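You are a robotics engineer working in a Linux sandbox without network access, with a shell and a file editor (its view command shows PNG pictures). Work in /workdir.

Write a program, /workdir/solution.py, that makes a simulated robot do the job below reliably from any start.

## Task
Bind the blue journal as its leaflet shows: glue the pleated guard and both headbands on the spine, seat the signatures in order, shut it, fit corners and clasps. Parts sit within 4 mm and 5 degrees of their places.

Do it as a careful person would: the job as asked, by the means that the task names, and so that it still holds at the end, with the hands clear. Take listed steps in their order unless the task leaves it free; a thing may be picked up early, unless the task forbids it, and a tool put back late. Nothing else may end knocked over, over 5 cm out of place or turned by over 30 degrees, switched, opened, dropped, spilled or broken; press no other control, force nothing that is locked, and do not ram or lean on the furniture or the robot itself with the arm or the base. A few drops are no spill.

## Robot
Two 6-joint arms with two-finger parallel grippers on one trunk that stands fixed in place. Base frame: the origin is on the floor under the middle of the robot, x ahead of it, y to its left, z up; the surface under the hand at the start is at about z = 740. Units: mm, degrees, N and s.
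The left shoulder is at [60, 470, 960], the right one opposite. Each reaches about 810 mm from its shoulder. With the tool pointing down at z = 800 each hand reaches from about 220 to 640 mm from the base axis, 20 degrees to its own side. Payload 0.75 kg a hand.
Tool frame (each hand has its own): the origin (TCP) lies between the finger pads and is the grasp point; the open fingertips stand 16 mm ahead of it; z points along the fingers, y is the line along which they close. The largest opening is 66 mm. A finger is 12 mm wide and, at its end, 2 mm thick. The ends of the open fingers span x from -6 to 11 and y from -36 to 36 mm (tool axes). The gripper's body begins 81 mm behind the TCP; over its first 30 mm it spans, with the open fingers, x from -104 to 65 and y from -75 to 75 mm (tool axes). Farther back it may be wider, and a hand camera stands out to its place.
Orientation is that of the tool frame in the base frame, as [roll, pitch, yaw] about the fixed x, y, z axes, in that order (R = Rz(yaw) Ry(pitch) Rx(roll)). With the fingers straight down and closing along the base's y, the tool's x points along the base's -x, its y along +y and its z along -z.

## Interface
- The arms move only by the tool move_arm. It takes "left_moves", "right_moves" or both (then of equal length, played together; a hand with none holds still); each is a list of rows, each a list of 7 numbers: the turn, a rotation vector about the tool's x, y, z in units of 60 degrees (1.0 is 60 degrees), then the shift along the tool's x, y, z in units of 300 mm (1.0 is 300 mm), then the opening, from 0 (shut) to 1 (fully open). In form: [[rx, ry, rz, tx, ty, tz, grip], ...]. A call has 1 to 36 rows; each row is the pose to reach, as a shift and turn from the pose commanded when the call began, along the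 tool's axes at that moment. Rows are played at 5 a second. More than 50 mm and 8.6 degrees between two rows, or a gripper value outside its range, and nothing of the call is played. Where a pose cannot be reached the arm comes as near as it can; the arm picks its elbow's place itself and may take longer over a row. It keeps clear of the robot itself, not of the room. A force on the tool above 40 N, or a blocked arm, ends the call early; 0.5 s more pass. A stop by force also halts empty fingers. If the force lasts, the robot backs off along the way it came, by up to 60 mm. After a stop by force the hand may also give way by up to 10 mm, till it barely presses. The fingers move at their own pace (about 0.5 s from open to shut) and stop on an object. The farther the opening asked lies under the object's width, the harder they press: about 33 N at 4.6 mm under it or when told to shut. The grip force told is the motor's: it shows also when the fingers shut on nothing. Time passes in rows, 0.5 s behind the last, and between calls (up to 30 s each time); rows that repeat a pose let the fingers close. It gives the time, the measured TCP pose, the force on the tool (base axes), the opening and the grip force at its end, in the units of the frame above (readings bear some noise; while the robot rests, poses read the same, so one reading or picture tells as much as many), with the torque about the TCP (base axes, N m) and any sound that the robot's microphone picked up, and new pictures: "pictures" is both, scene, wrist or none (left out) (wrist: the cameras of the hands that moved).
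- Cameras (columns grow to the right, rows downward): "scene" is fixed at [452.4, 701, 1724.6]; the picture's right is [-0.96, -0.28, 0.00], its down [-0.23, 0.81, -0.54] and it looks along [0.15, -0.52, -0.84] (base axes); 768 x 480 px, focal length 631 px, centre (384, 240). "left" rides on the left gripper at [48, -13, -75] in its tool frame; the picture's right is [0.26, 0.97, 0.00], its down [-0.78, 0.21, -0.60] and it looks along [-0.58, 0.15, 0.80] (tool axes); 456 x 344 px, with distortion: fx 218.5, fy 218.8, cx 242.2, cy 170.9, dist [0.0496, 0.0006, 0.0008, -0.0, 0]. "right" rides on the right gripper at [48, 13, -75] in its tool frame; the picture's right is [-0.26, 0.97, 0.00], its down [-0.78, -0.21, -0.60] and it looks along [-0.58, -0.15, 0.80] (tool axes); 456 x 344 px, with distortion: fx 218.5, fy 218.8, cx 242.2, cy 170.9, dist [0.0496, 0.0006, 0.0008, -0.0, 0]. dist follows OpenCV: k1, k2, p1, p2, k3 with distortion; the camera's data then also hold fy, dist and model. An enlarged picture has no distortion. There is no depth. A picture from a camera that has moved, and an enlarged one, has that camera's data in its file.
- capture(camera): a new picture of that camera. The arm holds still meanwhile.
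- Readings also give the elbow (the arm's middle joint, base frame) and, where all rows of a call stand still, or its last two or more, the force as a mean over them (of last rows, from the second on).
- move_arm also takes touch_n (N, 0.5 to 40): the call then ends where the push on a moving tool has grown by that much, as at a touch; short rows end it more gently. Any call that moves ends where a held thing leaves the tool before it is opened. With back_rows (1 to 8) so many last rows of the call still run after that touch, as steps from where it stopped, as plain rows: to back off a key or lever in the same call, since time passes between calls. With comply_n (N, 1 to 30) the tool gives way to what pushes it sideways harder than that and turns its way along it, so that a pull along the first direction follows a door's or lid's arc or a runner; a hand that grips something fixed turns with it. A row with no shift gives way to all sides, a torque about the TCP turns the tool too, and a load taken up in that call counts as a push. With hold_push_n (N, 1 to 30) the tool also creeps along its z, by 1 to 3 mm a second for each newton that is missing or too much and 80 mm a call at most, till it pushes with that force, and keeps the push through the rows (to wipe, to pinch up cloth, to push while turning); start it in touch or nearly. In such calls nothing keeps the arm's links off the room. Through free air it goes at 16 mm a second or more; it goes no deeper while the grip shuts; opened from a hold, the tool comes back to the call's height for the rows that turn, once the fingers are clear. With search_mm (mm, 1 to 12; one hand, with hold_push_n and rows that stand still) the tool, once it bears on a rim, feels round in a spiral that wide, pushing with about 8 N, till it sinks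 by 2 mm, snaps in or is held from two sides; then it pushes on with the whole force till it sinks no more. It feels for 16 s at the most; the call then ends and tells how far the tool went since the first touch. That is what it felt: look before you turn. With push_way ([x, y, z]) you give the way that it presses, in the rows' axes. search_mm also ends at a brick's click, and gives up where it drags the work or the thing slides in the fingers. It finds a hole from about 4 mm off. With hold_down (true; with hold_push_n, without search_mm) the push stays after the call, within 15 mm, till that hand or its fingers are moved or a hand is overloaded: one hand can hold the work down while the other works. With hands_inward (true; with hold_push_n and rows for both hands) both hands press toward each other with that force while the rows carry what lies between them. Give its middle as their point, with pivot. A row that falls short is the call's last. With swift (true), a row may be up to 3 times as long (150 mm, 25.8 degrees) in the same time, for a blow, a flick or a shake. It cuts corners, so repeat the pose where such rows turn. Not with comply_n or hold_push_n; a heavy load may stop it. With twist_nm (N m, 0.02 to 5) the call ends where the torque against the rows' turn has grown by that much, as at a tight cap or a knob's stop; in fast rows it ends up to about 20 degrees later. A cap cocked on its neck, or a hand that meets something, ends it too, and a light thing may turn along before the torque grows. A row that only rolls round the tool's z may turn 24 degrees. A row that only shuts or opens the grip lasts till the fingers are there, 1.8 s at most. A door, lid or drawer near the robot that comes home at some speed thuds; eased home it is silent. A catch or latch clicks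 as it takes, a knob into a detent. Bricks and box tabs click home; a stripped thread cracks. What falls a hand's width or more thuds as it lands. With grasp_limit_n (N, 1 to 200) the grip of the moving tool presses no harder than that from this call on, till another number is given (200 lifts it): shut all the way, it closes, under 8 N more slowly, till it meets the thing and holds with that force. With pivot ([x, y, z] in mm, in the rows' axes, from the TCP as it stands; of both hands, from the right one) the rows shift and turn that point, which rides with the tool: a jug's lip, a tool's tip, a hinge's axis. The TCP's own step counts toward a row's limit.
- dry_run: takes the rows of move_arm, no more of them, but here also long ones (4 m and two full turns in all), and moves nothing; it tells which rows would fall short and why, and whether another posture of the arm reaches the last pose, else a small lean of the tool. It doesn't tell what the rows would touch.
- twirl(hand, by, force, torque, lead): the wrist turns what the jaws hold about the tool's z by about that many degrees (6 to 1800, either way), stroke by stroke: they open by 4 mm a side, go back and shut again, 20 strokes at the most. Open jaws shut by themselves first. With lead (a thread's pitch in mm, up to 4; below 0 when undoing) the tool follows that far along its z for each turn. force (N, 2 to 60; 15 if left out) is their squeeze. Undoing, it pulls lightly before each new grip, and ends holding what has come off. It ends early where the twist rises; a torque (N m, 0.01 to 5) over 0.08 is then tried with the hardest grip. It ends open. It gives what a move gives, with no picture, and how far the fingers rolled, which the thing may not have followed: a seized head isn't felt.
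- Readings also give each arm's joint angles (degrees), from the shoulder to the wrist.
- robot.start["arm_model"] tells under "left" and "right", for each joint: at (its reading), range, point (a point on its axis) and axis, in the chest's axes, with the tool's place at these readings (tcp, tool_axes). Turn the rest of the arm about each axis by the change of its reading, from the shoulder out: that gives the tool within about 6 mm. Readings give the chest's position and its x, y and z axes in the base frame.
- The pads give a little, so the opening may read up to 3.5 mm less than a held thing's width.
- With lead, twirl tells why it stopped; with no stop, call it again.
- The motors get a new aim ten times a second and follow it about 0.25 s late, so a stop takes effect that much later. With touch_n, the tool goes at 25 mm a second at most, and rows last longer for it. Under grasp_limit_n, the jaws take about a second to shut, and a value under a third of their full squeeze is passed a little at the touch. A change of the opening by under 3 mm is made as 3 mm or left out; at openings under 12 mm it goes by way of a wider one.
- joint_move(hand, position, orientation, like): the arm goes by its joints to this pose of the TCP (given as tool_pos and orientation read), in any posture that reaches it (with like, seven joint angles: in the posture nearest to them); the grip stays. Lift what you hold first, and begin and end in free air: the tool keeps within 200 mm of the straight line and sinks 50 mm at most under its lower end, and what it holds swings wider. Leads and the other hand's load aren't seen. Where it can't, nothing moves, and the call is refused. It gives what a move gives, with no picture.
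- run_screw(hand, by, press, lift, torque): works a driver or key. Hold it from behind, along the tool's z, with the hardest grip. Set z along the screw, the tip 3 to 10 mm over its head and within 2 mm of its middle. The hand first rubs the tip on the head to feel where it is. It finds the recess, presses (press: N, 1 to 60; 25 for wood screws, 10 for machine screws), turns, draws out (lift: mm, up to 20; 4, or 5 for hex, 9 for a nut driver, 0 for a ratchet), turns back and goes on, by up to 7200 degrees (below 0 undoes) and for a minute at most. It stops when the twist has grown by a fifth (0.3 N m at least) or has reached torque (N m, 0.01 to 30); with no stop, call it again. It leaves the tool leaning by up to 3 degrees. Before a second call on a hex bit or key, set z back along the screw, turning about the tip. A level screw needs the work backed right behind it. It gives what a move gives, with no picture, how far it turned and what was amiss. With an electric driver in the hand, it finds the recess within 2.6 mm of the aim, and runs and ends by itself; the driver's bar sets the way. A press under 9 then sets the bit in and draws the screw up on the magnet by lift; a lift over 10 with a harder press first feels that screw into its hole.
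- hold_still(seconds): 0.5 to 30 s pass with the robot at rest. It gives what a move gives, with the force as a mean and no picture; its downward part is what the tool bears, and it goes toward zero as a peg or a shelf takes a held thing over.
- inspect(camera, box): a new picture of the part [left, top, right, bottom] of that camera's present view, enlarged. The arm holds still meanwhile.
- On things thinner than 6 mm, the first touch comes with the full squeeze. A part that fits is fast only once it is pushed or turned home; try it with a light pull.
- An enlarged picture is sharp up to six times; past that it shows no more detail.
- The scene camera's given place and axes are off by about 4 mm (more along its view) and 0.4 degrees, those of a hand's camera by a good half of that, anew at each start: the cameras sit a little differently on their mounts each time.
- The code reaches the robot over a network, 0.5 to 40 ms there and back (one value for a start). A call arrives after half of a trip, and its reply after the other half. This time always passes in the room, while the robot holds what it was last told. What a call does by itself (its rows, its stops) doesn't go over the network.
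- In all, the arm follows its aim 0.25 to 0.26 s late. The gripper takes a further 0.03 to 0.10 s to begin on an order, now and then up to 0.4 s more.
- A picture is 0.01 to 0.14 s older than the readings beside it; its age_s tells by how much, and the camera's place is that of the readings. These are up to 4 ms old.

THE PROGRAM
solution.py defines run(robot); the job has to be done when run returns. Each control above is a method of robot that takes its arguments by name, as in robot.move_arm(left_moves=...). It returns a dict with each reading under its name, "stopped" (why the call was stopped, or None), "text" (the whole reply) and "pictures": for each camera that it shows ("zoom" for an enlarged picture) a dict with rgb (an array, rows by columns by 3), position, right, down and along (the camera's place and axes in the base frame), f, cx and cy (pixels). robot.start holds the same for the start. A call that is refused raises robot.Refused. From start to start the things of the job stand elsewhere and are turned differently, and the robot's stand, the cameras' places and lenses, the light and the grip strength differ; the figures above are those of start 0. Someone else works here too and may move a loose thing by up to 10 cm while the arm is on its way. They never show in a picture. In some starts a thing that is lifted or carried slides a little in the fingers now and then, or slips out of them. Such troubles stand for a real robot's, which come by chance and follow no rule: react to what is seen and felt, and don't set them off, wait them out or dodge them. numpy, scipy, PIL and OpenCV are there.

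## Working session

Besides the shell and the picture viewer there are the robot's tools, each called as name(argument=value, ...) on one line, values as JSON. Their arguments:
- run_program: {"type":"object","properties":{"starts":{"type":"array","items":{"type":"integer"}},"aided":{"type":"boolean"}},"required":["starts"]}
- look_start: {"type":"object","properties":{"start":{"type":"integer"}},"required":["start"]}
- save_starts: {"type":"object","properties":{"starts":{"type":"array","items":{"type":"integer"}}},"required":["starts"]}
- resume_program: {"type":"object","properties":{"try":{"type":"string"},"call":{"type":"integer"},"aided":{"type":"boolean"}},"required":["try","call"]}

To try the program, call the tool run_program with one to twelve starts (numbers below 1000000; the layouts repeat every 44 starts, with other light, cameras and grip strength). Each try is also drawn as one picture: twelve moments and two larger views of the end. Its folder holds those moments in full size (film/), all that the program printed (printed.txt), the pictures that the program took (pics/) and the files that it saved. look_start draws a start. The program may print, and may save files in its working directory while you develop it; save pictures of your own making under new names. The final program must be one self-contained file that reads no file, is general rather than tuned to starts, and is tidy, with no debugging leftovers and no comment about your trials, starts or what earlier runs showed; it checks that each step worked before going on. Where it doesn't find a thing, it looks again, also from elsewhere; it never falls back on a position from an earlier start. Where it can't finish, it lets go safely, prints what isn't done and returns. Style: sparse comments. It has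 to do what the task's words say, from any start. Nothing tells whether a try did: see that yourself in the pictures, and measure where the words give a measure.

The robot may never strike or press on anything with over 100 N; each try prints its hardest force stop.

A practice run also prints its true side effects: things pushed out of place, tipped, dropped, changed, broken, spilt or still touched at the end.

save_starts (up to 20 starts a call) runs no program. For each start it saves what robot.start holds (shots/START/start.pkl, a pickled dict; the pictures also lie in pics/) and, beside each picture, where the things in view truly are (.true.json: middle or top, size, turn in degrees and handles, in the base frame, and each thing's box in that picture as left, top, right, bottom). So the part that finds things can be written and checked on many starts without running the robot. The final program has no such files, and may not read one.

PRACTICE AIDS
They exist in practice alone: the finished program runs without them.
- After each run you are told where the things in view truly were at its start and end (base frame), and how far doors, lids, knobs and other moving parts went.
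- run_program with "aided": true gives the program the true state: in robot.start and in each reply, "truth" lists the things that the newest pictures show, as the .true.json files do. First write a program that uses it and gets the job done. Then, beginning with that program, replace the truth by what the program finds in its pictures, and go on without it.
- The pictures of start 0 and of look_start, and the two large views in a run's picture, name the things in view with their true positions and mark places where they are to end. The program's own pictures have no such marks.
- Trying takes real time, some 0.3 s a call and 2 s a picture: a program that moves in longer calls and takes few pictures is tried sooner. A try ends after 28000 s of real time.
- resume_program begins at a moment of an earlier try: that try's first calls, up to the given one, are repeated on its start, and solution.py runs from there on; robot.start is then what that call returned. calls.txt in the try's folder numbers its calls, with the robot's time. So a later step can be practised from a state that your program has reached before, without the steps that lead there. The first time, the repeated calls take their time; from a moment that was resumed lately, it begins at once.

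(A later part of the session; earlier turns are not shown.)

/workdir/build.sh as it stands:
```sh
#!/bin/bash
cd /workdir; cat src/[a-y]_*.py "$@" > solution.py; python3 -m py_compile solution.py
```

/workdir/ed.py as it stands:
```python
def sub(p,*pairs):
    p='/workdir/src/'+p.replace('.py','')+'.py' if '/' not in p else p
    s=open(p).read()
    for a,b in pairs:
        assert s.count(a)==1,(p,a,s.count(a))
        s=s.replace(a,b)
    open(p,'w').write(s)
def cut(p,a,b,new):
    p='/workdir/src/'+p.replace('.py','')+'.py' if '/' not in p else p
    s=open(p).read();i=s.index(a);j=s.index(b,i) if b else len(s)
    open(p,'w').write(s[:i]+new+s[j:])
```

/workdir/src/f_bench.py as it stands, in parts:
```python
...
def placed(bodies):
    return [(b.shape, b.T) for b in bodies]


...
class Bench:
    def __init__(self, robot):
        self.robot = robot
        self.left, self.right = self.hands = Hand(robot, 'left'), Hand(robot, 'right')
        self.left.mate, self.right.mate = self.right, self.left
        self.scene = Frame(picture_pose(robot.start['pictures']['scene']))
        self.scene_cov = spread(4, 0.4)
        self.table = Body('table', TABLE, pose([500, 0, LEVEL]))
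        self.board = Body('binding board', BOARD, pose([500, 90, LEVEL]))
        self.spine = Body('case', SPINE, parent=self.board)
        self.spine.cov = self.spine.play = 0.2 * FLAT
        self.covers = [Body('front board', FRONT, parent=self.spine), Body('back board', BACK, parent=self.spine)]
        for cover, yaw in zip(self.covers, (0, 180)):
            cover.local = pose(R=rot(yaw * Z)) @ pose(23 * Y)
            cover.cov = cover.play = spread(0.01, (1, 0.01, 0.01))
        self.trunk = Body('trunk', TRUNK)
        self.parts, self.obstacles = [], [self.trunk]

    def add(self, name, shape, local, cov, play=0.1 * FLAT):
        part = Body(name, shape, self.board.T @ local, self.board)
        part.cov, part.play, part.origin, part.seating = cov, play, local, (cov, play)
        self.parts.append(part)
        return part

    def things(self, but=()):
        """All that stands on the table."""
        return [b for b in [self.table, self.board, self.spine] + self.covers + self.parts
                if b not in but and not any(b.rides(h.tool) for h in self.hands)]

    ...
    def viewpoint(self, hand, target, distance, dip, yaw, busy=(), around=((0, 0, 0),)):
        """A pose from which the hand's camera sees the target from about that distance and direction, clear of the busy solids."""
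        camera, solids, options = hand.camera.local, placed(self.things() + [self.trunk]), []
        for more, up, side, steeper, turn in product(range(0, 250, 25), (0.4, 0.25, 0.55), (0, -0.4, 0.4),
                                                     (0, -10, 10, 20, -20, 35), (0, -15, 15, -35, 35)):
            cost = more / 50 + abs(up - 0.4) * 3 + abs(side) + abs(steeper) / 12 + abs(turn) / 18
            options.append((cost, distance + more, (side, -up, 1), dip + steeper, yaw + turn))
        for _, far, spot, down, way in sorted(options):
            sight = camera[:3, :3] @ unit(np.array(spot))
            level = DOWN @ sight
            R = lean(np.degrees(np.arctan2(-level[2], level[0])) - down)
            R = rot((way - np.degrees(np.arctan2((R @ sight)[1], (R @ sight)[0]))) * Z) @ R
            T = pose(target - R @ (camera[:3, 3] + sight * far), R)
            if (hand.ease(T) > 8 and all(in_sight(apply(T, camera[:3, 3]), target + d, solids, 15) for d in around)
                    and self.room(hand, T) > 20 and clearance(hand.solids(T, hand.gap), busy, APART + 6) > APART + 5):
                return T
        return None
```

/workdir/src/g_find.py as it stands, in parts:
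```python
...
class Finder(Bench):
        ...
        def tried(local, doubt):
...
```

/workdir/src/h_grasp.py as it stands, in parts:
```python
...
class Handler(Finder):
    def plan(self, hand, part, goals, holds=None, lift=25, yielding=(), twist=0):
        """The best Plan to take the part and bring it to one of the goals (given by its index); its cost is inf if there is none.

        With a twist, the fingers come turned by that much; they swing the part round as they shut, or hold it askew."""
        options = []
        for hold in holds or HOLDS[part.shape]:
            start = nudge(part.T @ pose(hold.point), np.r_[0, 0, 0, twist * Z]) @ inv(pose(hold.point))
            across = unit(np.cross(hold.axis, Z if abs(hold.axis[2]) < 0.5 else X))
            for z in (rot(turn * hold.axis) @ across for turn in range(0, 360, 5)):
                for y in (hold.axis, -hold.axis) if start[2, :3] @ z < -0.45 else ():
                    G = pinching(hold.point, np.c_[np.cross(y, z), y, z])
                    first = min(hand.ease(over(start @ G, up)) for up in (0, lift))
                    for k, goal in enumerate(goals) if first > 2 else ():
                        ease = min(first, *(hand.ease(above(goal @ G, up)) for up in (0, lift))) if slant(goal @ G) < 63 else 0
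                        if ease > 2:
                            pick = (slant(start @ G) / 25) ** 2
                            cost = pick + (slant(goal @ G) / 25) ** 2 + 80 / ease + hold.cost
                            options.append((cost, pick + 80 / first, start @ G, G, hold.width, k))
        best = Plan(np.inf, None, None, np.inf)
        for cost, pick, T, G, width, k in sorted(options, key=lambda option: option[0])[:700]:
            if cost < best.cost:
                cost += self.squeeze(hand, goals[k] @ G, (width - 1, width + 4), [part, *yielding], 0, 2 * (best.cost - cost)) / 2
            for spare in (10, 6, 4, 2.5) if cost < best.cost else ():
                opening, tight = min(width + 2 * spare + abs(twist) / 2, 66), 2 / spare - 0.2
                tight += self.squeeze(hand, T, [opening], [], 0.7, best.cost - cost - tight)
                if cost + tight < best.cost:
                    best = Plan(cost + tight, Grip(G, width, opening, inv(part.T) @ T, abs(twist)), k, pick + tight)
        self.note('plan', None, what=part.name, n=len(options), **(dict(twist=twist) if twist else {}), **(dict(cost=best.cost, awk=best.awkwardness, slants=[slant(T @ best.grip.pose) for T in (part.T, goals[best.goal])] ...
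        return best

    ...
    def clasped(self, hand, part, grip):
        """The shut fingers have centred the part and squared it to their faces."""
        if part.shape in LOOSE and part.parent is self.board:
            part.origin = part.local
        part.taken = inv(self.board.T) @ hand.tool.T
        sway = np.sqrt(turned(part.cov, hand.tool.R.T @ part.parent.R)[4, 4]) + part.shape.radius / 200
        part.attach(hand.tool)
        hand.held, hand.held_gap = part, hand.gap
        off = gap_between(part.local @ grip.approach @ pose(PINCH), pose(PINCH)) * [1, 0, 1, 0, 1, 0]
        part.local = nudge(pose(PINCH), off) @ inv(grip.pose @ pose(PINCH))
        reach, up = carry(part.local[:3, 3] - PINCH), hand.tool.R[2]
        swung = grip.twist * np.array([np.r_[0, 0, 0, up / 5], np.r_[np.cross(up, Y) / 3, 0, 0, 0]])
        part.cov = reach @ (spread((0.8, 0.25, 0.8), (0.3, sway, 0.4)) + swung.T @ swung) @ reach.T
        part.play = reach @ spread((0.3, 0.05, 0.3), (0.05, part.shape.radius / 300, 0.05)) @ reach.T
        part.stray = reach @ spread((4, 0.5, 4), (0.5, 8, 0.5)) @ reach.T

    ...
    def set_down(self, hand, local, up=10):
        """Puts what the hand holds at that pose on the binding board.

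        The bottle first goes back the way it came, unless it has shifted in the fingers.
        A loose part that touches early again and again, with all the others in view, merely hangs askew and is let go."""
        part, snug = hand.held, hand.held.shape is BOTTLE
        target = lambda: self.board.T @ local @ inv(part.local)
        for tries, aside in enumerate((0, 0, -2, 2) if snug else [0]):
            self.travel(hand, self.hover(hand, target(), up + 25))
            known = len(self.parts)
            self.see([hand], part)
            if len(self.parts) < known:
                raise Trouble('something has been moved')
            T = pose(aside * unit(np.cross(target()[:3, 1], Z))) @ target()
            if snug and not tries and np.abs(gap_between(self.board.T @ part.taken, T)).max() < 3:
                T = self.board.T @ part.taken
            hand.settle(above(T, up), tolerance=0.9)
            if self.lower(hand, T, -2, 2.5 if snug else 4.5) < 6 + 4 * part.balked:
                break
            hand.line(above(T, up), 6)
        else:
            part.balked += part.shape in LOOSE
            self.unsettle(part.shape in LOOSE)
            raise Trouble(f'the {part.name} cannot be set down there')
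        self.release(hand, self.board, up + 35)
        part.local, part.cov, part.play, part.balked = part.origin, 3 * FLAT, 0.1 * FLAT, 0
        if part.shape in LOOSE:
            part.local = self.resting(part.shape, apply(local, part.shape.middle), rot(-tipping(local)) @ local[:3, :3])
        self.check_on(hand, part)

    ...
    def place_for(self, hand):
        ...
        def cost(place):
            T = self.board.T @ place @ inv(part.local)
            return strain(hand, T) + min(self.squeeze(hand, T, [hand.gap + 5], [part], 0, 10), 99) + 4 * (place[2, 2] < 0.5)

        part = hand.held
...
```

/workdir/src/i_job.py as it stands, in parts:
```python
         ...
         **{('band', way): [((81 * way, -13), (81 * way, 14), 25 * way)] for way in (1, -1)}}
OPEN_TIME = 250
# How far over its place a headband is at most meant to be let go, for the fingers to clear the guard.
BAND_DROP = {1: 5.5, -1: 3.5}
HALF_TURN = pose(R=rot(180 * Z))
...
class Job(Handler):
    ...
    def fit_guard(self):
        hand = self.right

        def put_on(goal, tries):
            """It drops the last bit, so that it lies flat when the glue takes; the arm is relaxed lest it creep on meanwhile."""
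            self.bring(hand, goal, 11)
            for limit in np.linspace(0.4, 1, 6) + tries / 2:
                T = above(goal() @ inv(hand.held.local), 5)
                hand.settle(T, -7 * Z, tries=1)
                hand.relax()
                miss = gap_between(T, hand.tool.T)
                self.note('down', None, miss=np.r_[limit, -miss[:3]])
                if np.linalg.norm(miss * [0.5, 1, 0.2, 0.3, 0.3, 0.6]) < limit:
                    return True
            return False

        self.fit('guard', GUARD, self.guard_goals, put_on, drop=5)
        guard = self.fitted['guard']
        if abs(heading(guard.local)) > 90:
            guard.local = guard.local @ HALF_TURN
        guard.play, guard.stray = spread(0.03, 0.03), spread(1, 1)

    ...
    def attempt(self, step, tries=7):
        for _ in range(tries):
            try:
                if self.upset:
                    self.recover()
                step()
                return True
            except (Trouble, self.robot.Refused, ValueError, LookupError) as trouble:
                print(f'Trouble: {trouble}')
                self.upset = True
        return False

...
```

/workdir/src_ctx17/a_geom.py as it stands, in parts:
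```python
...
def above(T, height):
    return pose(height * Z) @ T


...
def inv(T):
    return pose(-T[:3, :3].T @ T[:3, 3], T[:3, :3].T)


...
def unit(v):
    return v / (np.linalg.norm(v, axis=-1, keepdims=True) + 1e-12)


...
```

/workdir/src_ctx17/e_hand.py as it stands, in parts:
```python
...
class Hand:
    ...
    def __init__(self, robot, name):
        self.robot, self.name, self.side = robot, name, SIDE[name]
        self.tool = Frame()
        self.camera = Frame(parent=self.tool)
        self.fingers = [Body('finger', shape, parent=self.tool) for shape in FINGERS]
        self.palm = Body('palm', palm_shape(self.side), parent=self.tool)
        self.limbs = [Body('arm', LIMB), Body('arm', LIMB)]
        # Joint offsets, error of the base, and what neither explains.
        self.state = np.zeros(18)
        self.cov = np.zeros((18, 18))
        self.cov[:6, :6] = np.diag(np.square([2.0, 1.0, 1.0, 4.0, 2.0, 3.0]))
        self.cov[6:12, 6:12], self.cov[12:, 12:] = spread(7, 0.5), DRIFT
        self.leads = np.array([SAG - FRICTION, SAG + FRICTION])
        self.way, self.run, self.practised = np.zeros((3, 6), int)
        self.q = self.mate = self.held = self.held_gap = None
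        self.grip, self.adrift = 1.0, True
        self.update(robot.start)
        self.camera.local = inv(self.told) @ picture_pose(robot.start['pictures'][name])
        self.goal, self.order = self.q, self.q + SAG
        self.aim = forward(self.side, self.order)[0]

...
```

```bash
cd /workdir && cat > e29.py <<'E'
from ed import *
sub('f_bench',
("""        self.parts, self.obstacles = [], [self.trunk]

""","""        self.parts, self.obstacles = [], [self.trunk]
        self.setbacks, self.rng = 0, np.random.default_rng(0)

    def whim(self, size=None):
        \"\"\"A random cost that grows while a step keeps failing, so that other ways get tried.\"\"\"
        return self.rng.uniform(0, 2 * max(self.setbacks - 1, 0), size)

"""),
("""        camera, solids, options = hand.camera.local, placed(self.things() + [self.trunk]), []
""","""        camera, solids, options = hand.camera.local, placed(self.things() + [self.trunk]), []
        distance, yaw = distance + 6 * self.whim(), yaw + 3 * (self.whim() - self.whim())
"""))
sub('e_hand',("self.grip, self.adrift = 1.0, True","self.grip, self.adrift, self.wary = 1.0, True, True"))
sub('h_grasp',
("""            across = unit(np.cross(hold.axis, Z if abs(hold.axis[2]) < 0.5 else X))
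""","""            across, whims = unit(np.cross(hold.axis, Z if abs(hold.axis[2]) < 0.5 else X)), self.whim((2, len(goals)))
"""),
("for y in (hold.axis, -hold.axis) if start","for y, whim in zip((hold.axis, -hold.axis), whims) if start"),
("+ 80 / ease + hold.cost","+ 80 / ease + hold.cost + whim[k]"),
("hand.held, hand.held_gap = part, hand.gap","hand.held, hand.held_gap, hand.wary = part, hand.gap, True"),
("""            if len(self.parts) < known:
""","""            if len(self.parts) < known and hand.wary:
                hand.wary = False
"""),
("+ 4 * (place[2, 2] < 0.5)\n","+ 4 * (place[2, 2] < 0.5) + self.whim()\n"))
sub('i_job',
("""            for limit in np.linspace(0.4, 1, 6) + tries / 2:
                T = above(goal() @ inv(hand.held.local), 5)
""","""            for limit in np.geomspace(0.4, 3, 12) + tries / 2:
                T = above(goal() @ inv(hand.held.local), GUARD_DROP)
"""),
("put_on, drop=5)","put_on, drop=GUARD_DROP)"),
("OPEN_TIME = 250\n","OPEN_TIME = 250\nGUARD_DROP = 6\n"),
("""        for _ in range(tries):
            try:
""","""        for setbacks in range(tries):
            self.setbacks = setbacks
            try:
"""))
E
python3 e29.py; python3 final.py
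cat > x.py <<'E'
LAST[0]=6
E
./build.sh dbg.py x.py
```

```text
2374 lines, longest 148
```

run_program(starts=[2001,2009,2070,2073,2077,2082,2084,2085,2101,2109,2110,2111], aided=true)

```text
start 2001: the program ran to its end; ended at 779 s after 596 calls; force stops 0; side effects: none; picture: runs/083_start2001/film.png
truly, at the start (base frame, mm): pleated guard middle [477.0, -70.0, 757.0], turned -88.0 degrees; striped headband middle [276.0, -216.0, 752.0], turned 163.0 degrees; striped headband middle [389.0, -257.0, 756.0], turned -4.0 degrees; red tabbed signature middle [442.0, 389.0, 800.0], turned -90.0 degrees; yellow tabbed signature middle [442.0, 313.0, 800.0], turned -90.0 degrees; green tabbed signature middle [442.0, 465.0, 800.0], turned -90.0 degrees; blue tabbed signature middle [442.0, 351.0, 800.0], turned -90.0 degrees; purple tabbed signature middle [442.0, 427.0, 800.0], turned -90.0 degrees; brass corner middle [391.0, -170.0, 776.0], turned -90.0 degrees; brass corner middle [323.0, -170.0, 776.0], turned 90.0 degrees; brass corner middle [391.0, -230.0, 776.0], turned -90.0 degrees; brass corner middle [323.0, -230.0, 776.0], turned 90.0 degrees; brass clasp middle [357.0, -85.0, 760.0], turned -86.0 degrees; brass clasp middle [307.0, -85.0, 760.0], turned -95.0 degrees; case front board middle [452.0, 194.0, 772.0], turned to -0.0 degrees (shut 90.0, open 0.0); blue journal case middle [452.0, 115.0, 772.0], turned -90.0 degrees
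truly, at the end (base frame, mm): pleated guard middle [454.0, 114.0, 783.0], turned 90.0 degrees; striped headband middle [535.0, 112.0, 782.0], turned 90.0 degrees; striped headband middle [374.0, 113.0, 782.0], turned -90.0 degrees; red tabbed signature middle [443.0, 388.0, 800.0], turned -90.0 degrees; yellow tabbed signature middle [443.0, 312.0, 800.0], turned -90.0 degrees; green tabbed signature middle [444.0, 461.0, 800.0], turned -90.0 degrees; blue tabbed signature middle [443.0, 350.0, 800.0], turned -90.0 degrees; purple tabbed signature middle [443.0, 423.0, 800.0], turned -90.0 degrees; brass corner middle [393.0, -172.0, 776.0], turned -90.0 degrees; brass corner middle [324.0, -172.0, 776.0], turned 90.0 degrees; brass corner middle [393.0, -232.0, 776.0], turned -90.0 degrees; brass corner middle [324.0, -232.0, 776.0], turned 90.0 degrees; brass clasp middle [359.0, -87.0, 760.0], turned -86.0 degrees; brass clasp middle [309.0, -87.0, 760.0], turned -95.0 degrees; nozzle glue bottle middle [519.0, -221.0, 813.0], turned -90.0 degrees; case front board middle [453.0, 193.0, 772.0], turned to -0.0 degrees (shut 90.0, open 0.0)
truly, parts that move: case front board turns from 90 (shut) to 0 (open) degrees: -0 at the start, -0 to -0 on the way, -0 at the end; case back board turns from 90 (shut) to 0 (open) degrees: -0 at the start, -0 to -0 on the way, -0 at the end
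The journal is bound.

start 2009: the program ran to its end; ended at 713 s after 624 calls; force stops 0; side effects: none; picture: runs/083_start2009/film.png
truly, at the start (base frame, mm): pleated guard middle [477.0, -70.0, 757.0], turned -88.0 degrees; striped headband middle [449.0, -215.0, 756.0], turned 102.0 degrees; striped headband middle [358.0, -200.0, 756.0], turned -98.0 degrees; red tabbed signature middle [442.0, 389.0, 800.0], turned -90.0 degrees; yellow tabbed signature middle [442.0, 313.0, 800.0], turned -90.0 degrees; green tabbed signature middle [442.0, 465.0, 800.0], turned -90.0 degrees; blue tabbed signature middle [442.0, 351.0, 800.0], turned -90.0 degrees; purple tabbed signature middle [442.0, 427.0, 800.0], turned -90.0 degrees; brass corner middle [391.0, -170.0, 776.0], turned -90.0 degrees; brass corner middle [323.0, -170.0, 776.0], turned 90.0 degrees; brass corner middle [391.0, -230.0, 776.0], turned -90.0 degrees; brass corner middle [323.0, -230.0, 776.0], turned 90.0 degrees; brass clasp middle [357.0, -85.0, 760.0], turned -86.0 degrees; brass clasp middle [307.0, -85.0, 760.0], turned -95.0 degrees; case back board middle [452.0, 36.0, 772.0], turned to -0.0 degrees (shut 90.0, open 0.0); nozzle glue bottle middle [517.0, -220.0, 813.0], turned -90.0 degrees
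truly, at the end (base frame, mm): pleated guard middle [454.0, 113.0, 783.0], turned -90.0 degrees; striped headband middle [374.0, 114.0, 782.0], turned 90.0 degrees; striped headband middle [535.0, 112.0, 782.0], turned 90.0 degrees; red tabbed signature middle [444.0, 388.0, 800.0], turned -90.0 degrees; yellow tabbed signature middle [444.0, 312.0, 800.0], turned -90.0 degrees; green tabbed signature middle [445.0, 460.0, 800.0], turned -90.0 degrees; blue tabbed signature middle [444.0, 350.0, 800.0], turned -90.0 degrees; purple tabbed signature middle [444.0, 422.0, 800.0], turned -90.0 degrees; brass corner middle [393.0, -172.0, 776.0], turned -90.0 degrees; brass corner middle [324.0, -172.0, 776.0], turned 90.0 degrees; brass corner middle [393.0, -232.0, 776.0], turned -90.0 degrees; brass corner middle [324.0, -232.0, 776.0], turned 90.0 degrees; brass clasp middle [358.0, -87.0, 760.0], turned -86.0 degrees; brass clasp middle [308.0, -87.0, 760.0], turned -95.0 degrees; case front board middle [453.0, 192.0, 772.0], turned to -0.0 degrees (shut 90.0, open 0.0); blue journal case middle [453.0, 113.0, 772.0], turned -90.0 degrees
truly, parts that move: case back board turns from 90 (shut) to 0 (open) degrees: -0 at the start, -0 to -0 on the way, -0 at the end; case front board turns from 90 (shut) to 0 (open) degrees: -0 at the start, -0 to -0 on the way, -0 at the end
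The journal is bound.

start 2070: the program ran to its end; ended at 723 s after 592 calls; force stops 0; side effects: none; picture: runs/083_start2070/film.png
truly, at the start (base frame, mm): pleated guard middle [336.0, -61.0, 757.0], turned -177.0 degrees; striped headband middle [630.0, -282.0, 754.0], turned 166.0 degrees; striped headband middle [510.0, -234.0, 756.0], turned 59.0 degrees; red tabbed signature middle [492.0, 289.0, 800.0], turned -90.0 degrees; yellow tabbed signature middle [492.0, 213.0, 800.0], turned -90.0 degrees; green tabbed signature middle [492.0, 365.0, 800.0], turned -90.0 degrees; blue tabbed signature middle [492.0, 251.0, 800.0], turned -90.0 degrees; purple tabbed signature middle [492.0, 327.0, 800.0], turned -90.0 degrees; brass corner middle [441.0, -270.0, 776.0], turned -90.0 degrees; brass corner middle [373.0, -270.0, 776.0], turned 90.0 degrees; brass corner middle [441.0, -330.0, 776.0], turned -90.0 degrees; brass corner middle [373.0, -330.0, 776.0], turned 90.0 degrees; brass clasp middle [407.0, -185.0, 760.0], turned -86.0 degrees; brass clasp middle [357.0, -185.0, 760.0], turned -95.0 degrees; case front board middle [502.0, 94.0, 772.0], turned to -0.0 degrees (shut 90.0, open 0.0); case back board middle [502.0, -64.0, 772.0], turned to -0.0 degrees (shut 90.0, open 0.0)
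truly, at the end (base frame, mm): pleated guard middle [503.0, 13.0, 783.0], turned -90.0 degrees; striped headband middle [422.0, 13.0, 782.0], turned 90.0 degrees; striped headband middle [584.0, 15.0, 782.0], turned 90.0 degrees; red tabbed signature middle [492.0, 288.0, 800.0], turned -90.0 degrees; yellow tabbed signature middle [492.0, 212.0, 800.0], turned -90.0 degrees; green tabbed signature middle [496.0, 362.0, 800.0], turned -90.0 degrees; blue tabbed signature middle [492.0, 250.0, 800.0], turned -90.0 degrees; purple tabbed signature middle [492.0, 324.0, 800.0], turned -90.0 degrees; brass corner middle [442.0, -271.0, 776.0], turned -90.0 degrees; brass corner middle [373.0, -271.0, 776.0], turned 90.0 degrees; brass corner middle [442.0, -331.0, 776.0], turned -90.0 degrees; brass clasp middle [408.0, -186.0, 760.0], turned -86.0 degrees; brass clasp middle [358.0, -186.0, 760.0], turned -95.0 degrees; case front board middle [502.0, 93.0, 772.0], turned to -0.0 degrees (shut 90.0, open 0.0); nozzle glue bottle middle [568.0, -321.0, 813.0], turned -90.0 degrees; wing nut middle [627.0, -520.0, 751.0], turned -10.0 degrees
truly, parts that move: case front board turns from 90 (shut) to 0 (open) degrees: -0 at the start, -0 to -0 on the way, -0 at the end; case back board turns from 90 (shut) to 0 (open) degrees: -0 at the start, -0 to -0 on the way, -0 at the end
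The journal is bound.

start 2073: the program ran to its end; ended at 772 s after 654 calls; force stops 0; side effects: none; picture: runs/083_start2073/film.png
truly, at the start (base frame, mm): pleated guard middle [294.0, 178.0, 757.0], turned -1.0 degrees; striped headband middle [445.0, -225.0, 756.0], turned 7.0 degrees; striped headband middle [571.0, -193.0, 756.0], turned 67.0 degrees; red tabbed signature middle [442.0, 389.0, 800.0], turned -90.0 degrees; yellow tabbed signature middle [442.0, 313.0, 800.0], turned -90.0 degrees; green tabbed signature middle [442.0, 465.0, 800.0], turned -90.0 degrees; blue tabbed signature middle [442.0, 351.0, 800.0], turned -90.0 degrees; purple tabbed signature middle [442.0, 427.0, 800.0], turned -90.0 degrees; brass corner middle [392.0, -170.0, 776.0], turned -90.0 degrees; brass corner middle [323.0, -170.0, 776.0], turned 90.0 degrees; brass corner middle [392.0, -230.0, 776.0], turned -90.0 degrees; brass corner middle [323.0, -230.0, 776.0], turned 90.0 degrees; brass clasp middle [357.0, -85.0, 760.0], turned -86.0 degrees; brass clasp middle [307.0, -85.0, 760.0], turned -95.0 degrees; case front board middle [452.0, 194.0, 772.0], turned to -0.0 degrees (shut 90.0, open 0.0); case back board middle [452.0, 36.0, 772.0], turned to -0.0 degrees (shut 90.0, open 0.0)
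truly, at the end (base frame, mm): pleated guard middle [452.0, 114.0, 783.0], turned -90.0 degrees; striped headband middle [371.0, 113.0, 782.0], turned 89.0 degrees; striped headband middle [532.0, 115.0, 782.0], turned 90.0 degrees; red tabbed signature middle [443.0, 388.0, 800.0], turned -90.0 degrees; yellow tabbed signature middle [443.0, 312.0, 800.0], turned -90.0 degrees; green tabbed signature middle [444.0, 461.0, 800.0], turned -90.0 degrees; blue tabbed signature middle [443.0, 350.0, 800.0], turned -90.0 degrees; purple tabbed signature middle [443.0, 423.0, 800.0], turned -90.0 degrees; brass corner middle [323.0, -171.0, 776.0], turned 90.0 degrees; brass corner middle [392.0, -231.0, 776.0], turned -90.0 degrees; brass corner middle [323.0, -231.0, 776.0], turned 90.0 degrees; brass clasp middle [357.0, -86.0, 760.0], turned -86.0 degrees; brass clasp middle [307.0, -86.0, 760.0], turned -95.0 degrees; nozzle glue bottle middle [517.0, -221.0, 813.0], turned -90.0 degrees; case front board middle [452.0, 193.0, 772.0], turned to -0.0 degrees (shut 90.0, open 0.0); blue journal case middle [452.0, 114.0, 772.0], turned -90.0 degrees
truly, parts that move: case front board turns from 90 (shut) to 0 (open) degrees: -0 at the start, -0 to -0 on the way, -0 at the end; case back board turns from 90 (shut) to 0 (open) degrees: -0 at the start, -0 to -0 on the way, -0 at the end
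The journal is bound.

start 2077: the program ran to its end; ended at 851 s after 693 calls; force stops 0; side effects: none; picture: runs/083_start2077/film.png
truly, at the start (base frame, mm): pleated guard middle [477.0, -70.0, 757.0], turned -88.0 degrees; striped headband middle [594.0, -148.0, 744.0], turned -126.0 degrees; striped headband middle [459.0, -204.0, 756.0], turned 90.0 degrees; red tabbed signature middle [442.0, 389.0, 800.0], turned -90.0 degrees; yellow tabbed signature middle [442.0, 313.0, 800.0], turned -90.0 degrees; green tabbed signature middle [442.0, 465.0, 800.0], turned -90.0 degrees; blue tabbed signature middle [442.0, 351.0, 800.0], turned -90.0 degrees; purple tabbed signature middle [442.0, 427.0, 800.0], turned -90.0 degrees; brass corner middle [391.0, -170.0, 776.0], turned -90.0 degrees; brass corner middle [323.0, -170.0, 776.0], turned 90.0 degrees; brass corner middle [391.0, -230.0, 776.0], turned -90.0 degrees; brass corner middle [323.0, -230.0, 776.0], turned 90.0 degrees; brass clasp middle [357.0, -85.0, 760.0], turned -86.0 degrees; brass clasp middle [307.0, -85.0, 760.0], turned -95.0 degrees; case back board middle [452.0, 36.0, 772.0], turned to -0.0 degrees (shut 90.0, open 0.0); blue journal case middle [452.0, 115.0, 772.0], turned -90.0 degrees
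truly, at the end (base frame, mm): pleated guard middle [454.0, 114.0, 783.0], turned -90.0 degrees; striped headband middle [535.0, 114.0, 782.0], turned -90.0 degrees; striped headband middle [372.0, 115.0, 782.0], turned 90.0 degrees; red tabbed signature middle [445.0, 386.0, 800.0], turned -90.0 degrees; yellow tabbed signature middle [445.0, 312.0, 800.0], turned -90.0 degrees; green tabbed signature middle [446.0, 462.0, 800.0], turned -90.0 degrees; blue tabbed signature middle [445.0, 348.0, 800.0], turned -90.0 degrees; purple tabbed signature middle [445.0, 424.0, 800.0], turned -90.0 degrees; brass corner middle [393.0, -171.0, 776.0], turned -90.0 degrees; brass corner middle [324.0, -171.0, 776.0], turned 90.0 degrees; brass corner middle [393.0, -231.0, 776.0], turned -90.0 degrees; brass corner middle [324.0, -231.0, 776.0], turned 90.0 degrees; brass clasp middle [359.0, -86.0, 760.0], turned -86.0 degrees; brass clasp middle [309.0, -86.0, 760.0], turned -95.0 degrees; nozzle glue bottle middle [518.0, -221.0, 813.0], turned -90.0 degrees; case front board middle [454.0, 193.0, 772.0], turned to -0.0 degrees (shut 90.0, open 0.0)
truly, parts that move: case back board turns from 90 (shut) to 0 (open) degrees: -0 at the start, -0.5 to -0 on the way, -0 at the end; case front board turns from 90 (shut) to 0 (open) degrees: -0 at the start, -0 to -0 on the way, -0 at the end
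The journal is bound.

start 2082: the program ran to its end; ended at 695 s after 577 calls; force stops 0; side effects: none; picture: runs/083_start2082/film.png
truly, at the start (base frame, mm): pleated guard middle [477.0, -70.0, 757.0], turned -88.0 degrees; striped headband middle [332.0, -253.0, 756.0], turned -174.0 degrees; striped headband middle [419.0, -295.0, 744.0], turned -33.0 degrees; red tabbed signature middle [442.0, 389.0, 800.0], turned -90.0 degrees; yellow tabbed signature middle [442.0, 313.0, 800.0], turned -90.0 degrees; green tabbed signature middle [442.0, 465.0, 800.0], turned -90.0 degrees; blue tabbed signature middle [442.0, 351.0, 800.0], turned -90.0 degrees; purple tabbed signature middle [442.0, 427.0, 800.0], turned -90.0 degrees; brass corner middle [391.0, -170.0, 776.0], turned -90.0 degrees; brass corner middle [323.0, -170.0, 776.0], turned 90.0 degrees; brass corner middle [391.0, -230.0, 776.0], turned -90.0 degrees; brass corner middle [323.0, -230.0, 776.0], turned 90.0 degrees; brass clasp middle [357.0, -85.0, 760.0], turned -86.0 degrees; brass clasp middle [307.0, -85.0, 760.0], turned -95.0 degrees; case back board middle [452.0, 36.0, 772.0], turned to -0.0 degrees (shut 90.0, open 0.0); case front board middle [452.0, 194.0, 772.0], turned to -0.0 degrees (shut 90.0, open 0.0)
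truly, at the end (base frame, mm): pleated guard middle [454.0, 114.0, 783.0], turned -90.0 degrees; striped headband middle [373.0, 113.0, 782.0], turned 90.0 degrees; striped headband middle [536.0, 114.0, 782.0], turned 90.0 degrees; red tabbed signature middle [442.0, 388.0, 800.0], turned -90.0 degrees; yellow tabbed signature middle [443.0, 312.0, 800.0], turned -90.0 degrees; green tabbed signature middle [442.0, 464.0, 800.0], turned -90.0 degrees; blue tabbed signature middle [442.0, 350.0, 800.0], turned -90.0 degrees; purple tabbed signature middle [443.0, 423.0, 800.0], turned -90.0 degrees; brass corner middle [394.0, -171.0, 776.0], turned -90.0 degrees; brass corner middle [325.0, -171.0, 776.0], turned 90.0 degrees; brass corner middle [394.0, -231.0, 776.0], turned -90.0 degrees; brass corner middle [325.0, -231.0, 776.0], turned 90.0 degrees; brass clasp middle [359.0, -86.0, 760.0], turned -86.0 degrees; brass clasp middle [309.0, -86.0, 760.0], turned -95.0 degrees; case front board middle [453.0, 193.0, 772.0], turned to -0.0 degrees (shut 90.0, open 0.0); black collar middle [545.0, -465.0, 746.0], turned -90.0 degrees
truly, parts that move: case back board turns from 90 (shut) to 0 (open) degrees: -0 at the start, -0 to -0 on the way, -0 at the end; case front board turns from 90 (shut) to 0 (open) degrees: -0 at the start, -0 to -0 on the way, -0 at the end
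The journal is bound.

start 2084: the program ran to its end; ended at 837 s after 710 calls; force stops 0; side effects: none; picture: runs/083_start2084/film.png
truly, at the start (base frame, mm): pleated guard middle [577.0, -70.0, 757.0], turned -88.0 degrees; striped headband middle [687.0, -156.0, 752.0], turned -19.0 degrees; striped headband middle [688.0, -204.0, 752.0], turned -31.0 degrees; red tabbed signature middle [542.0, 389.0, 800.0], turned -90.0 degrees; yellow tabbed signature middle [542.0, 313.0, 800.0], turned -90.0 degrees; green tabbed signature middle [542.0, 465.0, 800.0], turned -90.0 degrees; blue tabbed signature middle [542.0, 351.0, 800.0], turned -90.0 degrees; purple tabbed signature middle [542.0, 427.0, 800.0], turned -90.0 degrees; brass corner middle [491.0, -170.0, 776.0], turned -90.0 degrees; brass corner middle [423.0, -170.0, 776.0], turned 90.0 degrees; brass corner middle [491.0, -230.0, 776.0], turned -90.0 degrees; brass corner middle [423.0, -230.0, 776.0], turned 90.0 degrees; brass clasp middle [457.0, -85.0, 760.0], turned -86.0 degrees; brass clasp middle [407.0, -85.0, 760.0], turned -95.0 degrees; case front board middle [552.0, 194.0, 772.0], turned to -0.0 degrees (shut 90.0, open 0.0); case back board middle [552.0, 36.0, 772.0], turned to -0.0 degrees (shut 90.0, open 0.0)
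truly, at the end (base frame, mm): pleated guard middle [551.0, 120.0, 783.0], turned 90.0 degrees; striped headband middle [632.0, 119.0, 782.0], turned 90.0 degrees; striped headband middle [469.0, 119.0, 782.0], turned 90.0 degrees; red tabbed signature middle [542.0, 391.0, 800.0], turned -90.0 degrees; yellow tabbed signature middle [542.0, 315.0, 800.0], turned -90.0 degrees; green tabbed signature middle [543.0, 467.0, 800.0], turned -90.0 degrees; blue tabbed signature middle [542.0, 353.0, 800.0], turned -90.0 degrees; purple tabbed signature middle [543.0, 429.0, 800.0], turned -90.0 degrees; brass corner middle [491.0, -165.0, 776.0], turned -90.0 degrees; brass corner middle [422.0, -165.0, 776.0], turned 90.0 degrees; brass corner middle [491.0, -225.0, 776.0], turned -90.0 degrees; brass corner middle [422.0, -225.0, 776.0], turned 90.0 degrees; brass clasp middle [456.0, -80.0, 760.0], turned -86.0 degrees; brass clasp middle [406.0, -80.0, 760.0], turned -95.0 degrees; case front board middle [552.0, 198.0, 772.0], turned to -0.0 degrees (shut 90.0, open 0.0); blue journal case middle [552.0, 119.0, 772.0], turned -90.0 degrees
truly, parts that move: case front board turns from 90 (shut) to 0 (open) degrees: -0 at the start, -0 to -0 on the way, -0 at the end; case back board turns from 90 (shut) to 0 (open) degrees: -0 at the start, -0 to -0 on the way, -0 at the end
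The journal is bound.

start 2085: the program ran to its end; ended at 703 s after 600 calls; force stops 0; side effects: none; picture: runs/083_start2085/film.png
truly, at the start (base frame, mm): pleated guard middle [362.0, -33.0, 757.0], turned 166.0 degrees; striped headband middle [344.0, -301.0, 756.0], turned -161.0 degrees; striped headband middle [627.0, -236.0, 755.0], turned 180.0 degrees; red tabbed signature middle [492.0, 289.0, 800.0], turned -90.0 degrees; yellow tabbed signature middle [492.0, 213.0, 800.0], turned -90.0 degrees; green tabbed signature middle [492.0, 365.0, 800.0], turned -90.0 degrees; blue tabbed signature middle [492.0, 251.0, 800.0], turned -90.0 degrees; purple tabbed signature middle [492.0, 327.0, 800.0], turned -90.0 degrees; brass corner middle [441.0, -270.0, 776.0], turned -90.0 degrees; brass corner middle [373.0, -270.0, 776.0], turned 90.0 degrees; brass corner middle [441.0, -330.0, 776.0], turned -90.0 degrees; brass corner middle [373.0, -330.0, 776.0], turned 90.0 degrees; brass clasp middle [530.0, -178.0, 760.0], turned 164.0 degrees; brass clasp middle [357.0, -185.0, 760.0], turned -95.0 degrees; case front board middle [502.0, 94.0, 772.0], turned to -0.0 degrees (shut 90.0, open 0.0); blue journal case middle [502.0, 15.0, 772.0], turned -90.0 degrees
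truly, at the end (base frame, mm): pleated guard middle [502.0, 16.0, 783.0], turned -90.0 degrees; striped headband middle [421.0, 17.0, 782.0], turned 90.0 degrees; striped headband middle [582.0, 15.0, 782.0], turned -91.0 degrees; red tabbed signature middle [492.0, 290.0, 800.0], turned -90.0 degrees; yellow tabbed signature middle [492.0, 214.0, 800.0], turned -90.0 degrees; green tabbed signature middle [492.0, 366.0, 800.0], turned -90.0 degrees; blue tabbed signature middle [492.0, 252.0, 800.0], turned -90.0 degrees; purple tabbed signature middle [492.0, 325.0, 800.0], turned -90.0 degrees; brass corner middle [440.0, -269.0, 776.0], turned -90.0 degrees; brass corner middle [371.0, -268.0, 776.0], turned 90.0 degrees; brass corner middle [440.0, -329.0, 776.0], turned -90.0 degrees; brass corner middle [371.0, -328.0, 776.0], turned 90.0 degrees; brass clasp middle [529.0, -177.0, 760.0], turned 164.0 degrees; brass clasp middle [356.0, -183.0, 760.0], turned -95.0 degrees; nozzle glue bottle middle [565.0, -319.0, 813.0], turned -90.0 degrees; case front board middle [501.0, 95.0, 772.0], turned to -0.0 degrees (shut 90.0, open 0.0)
truly, parts that move: case front board turns from 90 (shut) to 0 (open) degrees: -0 at the start, -0 to -0 on the way, -0 at the end; case back board turns from 90 (shut) to 0 (open) degrees: -0 at the start, -0 to -0 on the way, -0 at the end
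The journal is bound.

start 2101: the program ran to its end; ended at 829 s after 650 calls; force stops 0; side effects: none; picture: runs/083_start2101/film.png
truly, at the start (base frame, mm): pleated guard middle [310.0, 111.0, 757.0], turned -15.0 degrees; striped headband middle [464.0, -162.0, 756.0], turned -50.0 degrees; striped headband middle [581.0, -146.0, 754.0], turned 44.0 degrees; red tabbed signature middle [442.0, 439.0, 800.0], turned -90.0 degrees; yellow tabbed signature middle [442.0, 363.0, 800.0], turned -90.0 degrees; green tabbed signature middle [442.0, 515.0, 800.0], turned -90.0 degrees; blue tabbed signature middle [442.0, 401.0, 800.0], turned -90.0 degrees; purple tabbed signature middle [442.0, 477.0, 800.0], turned -90.0 degrees; brass corner middle [392.0, -120.0, 776.0], turned -90.0 degrees; brass corner middle [323.0, -120.0, 776.0], turned 90.0 degrees; brass corner middle [392.0, -180.0, 776.0], turned -90.0 degrees; brass corner middle [323.0, -180.0, 776.0], turned 90.0 degrees; brass clasp middle [357.0, -35.0, 760.0], turned -86.0 degrees; brass clasp middle [307.0, -35.0, 760.0], turned -95.0 degrees; case back board middle [452.0, 86.0, 772.0], turned to -0.0 degrees (shut 90.0, open 0.0); nozzle glue bottle middle [517.0, -170.0, 813.0], turned -90.0 degrees
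truly, at the end (base frame, mm): pleated guard middle [451.0, 166.0, 783.0], turned 90.0 degrees; striped headband middle [370.0, 164.0, 782.0], turned 90.0 degrees; striped headband middle [533.0, 167.0, 782.0], turned 90.0 degrees; red tabbed signature middle [438.0, 437.0, 800.0], turned -89.0 degrees; yellow tabbed signature middle [439.0, 361.0, 800.0], turned -89.0 degrees; green tabbed signature middle [440.0, 516.0, 800.0], turned -90.0 degrees; blue tabbed signature middle [438.0, 399.0, 800.0], turned -89.0 degrees; purple tabbed signature middle [438.0, 475.0, 800.0], turned -89.0 degrees; brass corner middle [393.0, -120.0, 776.0], turned -89.0 degrees; brass corner middle [324.0, -120.0, 776.0], turned 91.0 degrees; brass corner middle [324.0, -180.0, 776.0], turned 91.0 degrees; brass clasp middle [357.0, -35.0, 760.0], turned -85.0 degrees; brass clasp middle [307.0, -36.0, 760.0], turned -94.0 degrees; nozzle glue bottle middle [519.0, -169.0, 813.0], turned -91.0 degrees; case front board middle [450.0, 245.0, 772.0], turned to -0.0 degrees (shut 90.0, open 0.0); blue journal case middle [451.0, 166.0, 772.0], turned -89.0 degrees
truly, parts that move: case back board turns from 90 (shut) to 0 (open) degrees: -0 at the start, -0 to -0 on the way, -0 at the end; case front board turns from 90 (shut) to 0 (open) degrees: -0 at the start, -0 to -0 on the way, -0 at the end
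The journal is bound.

start 2109: the program ran to its end; ended at 747 s after 636 calls; force stops 0; side effects: none; picture: runs/083_start2109/film.png
truly, at the start (base frame, mm): pleated guard middle [477.0, -70.0, 757.0], turned -88.0 degrees; striped headband middle [597.0, -143.0, 748.0], turned -90.0 degrees; striped headband middle [435.0, -200.0, 756.0], turned -18.0 degrees; red tabbed signature middle [442.0, 389.0, 800.0], turned -90.0 degrees; yellow tabbed signature middle [442.0, 313.0, 800.0], turned -90.0 degrees; green tabbed signature middle [442.0, 465.0, 800.0], turned -90.0 degrees; blue tabbed signature middle [442.0, 351.0, 800.0], turned -90.0 degrees; purple tabbed signature middle [442.0, 427.0, 800.0], turned -90.0 degrees; brass corner middle [392.0, -170.0, 776.0], turned -90.0 degrees; brass corner middle [323.0, -170.0, 776.0], turned 90.0 degrees; brass corner middle [392.0, -230.0, 776.0], turned -90.0 degrees; brass corner middle [323.0, -230.0, 776.0], turned 90.0 degrees; brass clasp middle [357.0, -85.0, 760.0], turned -86.0 degrees; brass clasp middle [307.0, -85.0, 760.0], turned -95.0 degrees; nozzle glue bottle middle [517.0, -220.0, 813.0], turned -90.0 degrees; case back board middle [452.0, 36.0, 772.0], turned to -0.0 degrees (shut 90.0, open 0.0)
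truly, at the end (base frame, mm): pleated guard middle [453.0, 115.0, 783.0], turned -90.0 degrees; striped headband middle [372.0, 112.0, 782.0], turned 90.0 degrees; striped headband middle [535.0, 115.0, 782.0], turned -90.0 degrees; red tabbed signature middle [442.0, 390.0, 800.0], turned -90.0 degrees; yellow tabbed signature middle [442.0, 314.0, 800.0], turned -90.0 degrees; green tabbed signature middle [444.0, 463.0, 800.0], turned -90.0 degrees; blue tabbed signature middle [442.0, 352.0, 800.0], turned -90.0 degrees; purple tabbed signature middle [442.0, 425.0, 800.0], turned -90.0 degrees; brass corner middle [392.0, -169.0, 776.0], turned -90.0 degrees; brass corner middle [323.0, -170.0, 776.0], turned 90.0 degrees; brass corner middle [392.0, -229.0, 776.0], turned -90.0 degrees; brass corner middle [324.0, -230.0, 776.0], turned 90.0 degrees; brass clasp middle [358.0, -85.0, 760.0], turned -86.0 degrees; brass clasp middle [308.0, -85.0, 760.0], turned -95.0 degrees; nozzle glue bottle middle [518.0, -219.0, 813.0], turned -90.0 degrees; case front board middle [452.0, 194.0, 772.0], turned to -0.0 degrees (shut 90.0, open 0.0)
truly, parts that move: case back board turns from 90 (shut) to 0 (open) degrees: -0 at the start, -0 to -0 on the way, -0 at the end; case front board turns from 90 (shut) to 0 (open) degrees: -0 at the start, -0 to -0 on the way, -0 at the end
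The journal is bound.

start 2110: the program ran to its end; ended at 863 s after 688 calls; force stops 0; side effects: none; picture: runs/083_start2110/film.png
truly, at the start (base frame, mm): pleated guard middle [477.0, -70.0, 757.0], turned -88.0 degrees; striped headband middle [278.0, -211.0, 744.0], turned -97.0 degrees; striped headband middle [464.0, -283.0, 753.0], turned 72.0 degrees; red tabbed signature middle [442.0, 389.0, 800.0], turned -90.0 degrees; yellow tabbed signature middle [442.0, 313.0, 800.0], turned -90.0 degrees; green tabbed signature middle [442.0, 465.0, 800.0], turned -90.0 degrees; blue tabbed signature middle [442.0, 351.0, 800.0], turned -90.0 degrees; purple tabbed signature middle [442.0, 427.0, 800.0], turned -90.0 degrees; brass corner middle [391.0, -170.0, 776.0], turned -90.0 degrees; brass corner middle [323.0, -170.0, 776.0], turned 90.0 degrees; brass corner middle [391.0, -230.0, 776.0], turned -90.0 degrees; brass corner middle [323.0, -230.0, 776.0], turned 90.0 degrees; brass clasp middle [357.0, -85.0, 760.0], turned -86.0 degrees; brass clasp middle [307.0, -85.0, 760.0], turned -95.0 degrees; nozzle glue bottle middle [517.0, -220.0, 813.0], turned -90.0 degrees; case front board middle [452.0, 194.0, 772.0], turned to -0.0 degrees (shut 90.0, open 0.0)
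truly, at the end (base frame, mm): pleated guard middle [453.0, 120.0, 783.0], turned -90.0 degrees; striped headband middle [534.0, 121.0, 782.0], turned 90.0 degrees; striped headband middle [372.0, 120.0, 782.0], turned 90.0 degrees; red tabbed signature middle [441.0, 392.0, 800.0], turned -90.0 degrees; yellow tabbed signature middle [441.0, 320.0, 800.0], turned -90.0 degrees; green tabbed signature middle [442.0, 473.0, 800.0], turned -90.0 degrees; blue tabbed signature middle [441.0, 356.0, 800.0], turned -90.0 degrees; purple tabbed signature middle [441.0, 430.0, 800.0], turned -90.0 degrees; brass corner middle [392.0, -165.0, 776.0], turned -90.0 degrees; brass corner middle [323.0, -165.0, 776.0], turned 90.0 degrees; brass corner middle [392.0, -225.0, 776.0], turned -90.0 degrees; brass corner middle [323.0, -225.0, 776.0], turned 90.0 degrees; brass clasp middle [357.0, -80.0, 760.0], turned -86.0 degrees; brass clasp middle [307.0, -80.0, 760.0], turned -95.0 degrees; nozzle glue bottle middle [518.0, -214.0, 813.0], turned -90.0 degrees; case front board middle [451.0, 200.0, 772.0], turned to -0.0 degrees (shut 90.0, open 0.0)
truly, parts that move: case front board turns from 90 (shut) to 0 (open) degrees: -0 at the start, -0 to -0 on the way, -0 at the end; case back board turns from 90 (shut) to 0 (open) degrees: -0 at the start, -0.1 to -0 on the way, -0 at the end
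The journal is bound.

start 2111: the program ran to its end; ended at 736 s after 614 calls; force stops 0; side effects: none; picture: runs/083_start2111/film.png
truly, at the start (base frame, mm): pleated guard middle [295.0, 152.0, 757.0], turned -165.0 degrees; striped headband middle [585.0, -141.0, 748.0], turned -77.0 degrees; striped headband middle [513.0, -100.0, 756.0], turned -17.0 degrees; red tabbed signature middle [442.0, 439.0, 800.0], turned -90.0 degrees; yellow tabbed signature middle [442.0, 363.0, 800.0], turned -90.0 degrees; green tabbed signature middle [442.0, 515.0, 800.0], turned -90.0 degrees; blue tabbed signature middle [442.0, 401.0, 800.0], turned -90.0 degrees; purple tabbed signature middle [442.0, 477.0, 800.0], turned -90.0 degrees; brass corner middle [391.0, -120.0, 776.0], turned -90.0 degrees; brass corner middle [323.0, -120.0, 776.0], turned 90.0 degrees; brass corner middle [391.0, -180.0, 776.0], turned -90.0 degrees; brass corner middle [323.0, -180.0, 776.0], turned 90.0 degrees; brass clasp middle [440.0, -35.0, 760.0], turned 111.0 degrees; brass clasp middle [567.0, -54.0, 756.0], turned -148.0 degrees; case back board middle [452.0, 86.0, 772.0], turned to -0.0 degrees (shut 90.0, open 0.0); nozzle glue bottle middle [517.0, -170.0, 813.0], turned -90.0 degrees
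truly, at the end (base frame, mm): pleated guard middle [456.0, 162.0, 783.0], turned -90.0 degrees; striped headband middle [537.0, 162.0, 782.0], turned -90.0 degrees; striped headband middle [375.0, 162.0, 782.0], turned 90.0 degrees; red tabbed signature middle [443.0, 433.0, 800.0], turned -90.0 degrees; yellow tabbed signature middle [443.0, 357.0, 800.0], turned -90.0 degrees; green tabbed signature middle [443.0, 509.0, 800.0], turned -90.0 degrees; blue tabbed signature middle [443.0, 395.0, 800.0], turned -90.0 degrees; purple tabbed signature middle [443.0, 471.0, 800.0], turned -90.0 degrees; brass corner middle [394.0, -123.0, 776.0], turned -90.0 degrees; brass corner middle [325.0, -124.0, 776.0], turned 90.0 degrees; brass corner middle [395.0, -183.0, 776.0], turned -90.0 degrees; brass corner middle [326.0, -184.0, 776.0], turned 90.0 degrees; brass clasp middle [443.0, -38.0, 760.0], turned 111.0 degrees; brass clasp middle [455.0, -189.0, 760.0], turned -90.0 degrees; nozzle glue bottle middle [520.0, -173.0, 813.0], turned -90.0 degrees; case front board middle [456.0, 241.0, 772.0], turned to -0.0 degrees (shut 90.0, open 0.0)
truly, parts that move: case back board turns from 90 (shut) to 0 (open) degrees: -0 at the start, -0 to -0 on the way, -0 at the end; case front board turns from 90 (shut) to 0 (open) degrees: -0 at the start, -0 to -0 on the way, -0 at the end
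The journal is bound.
```

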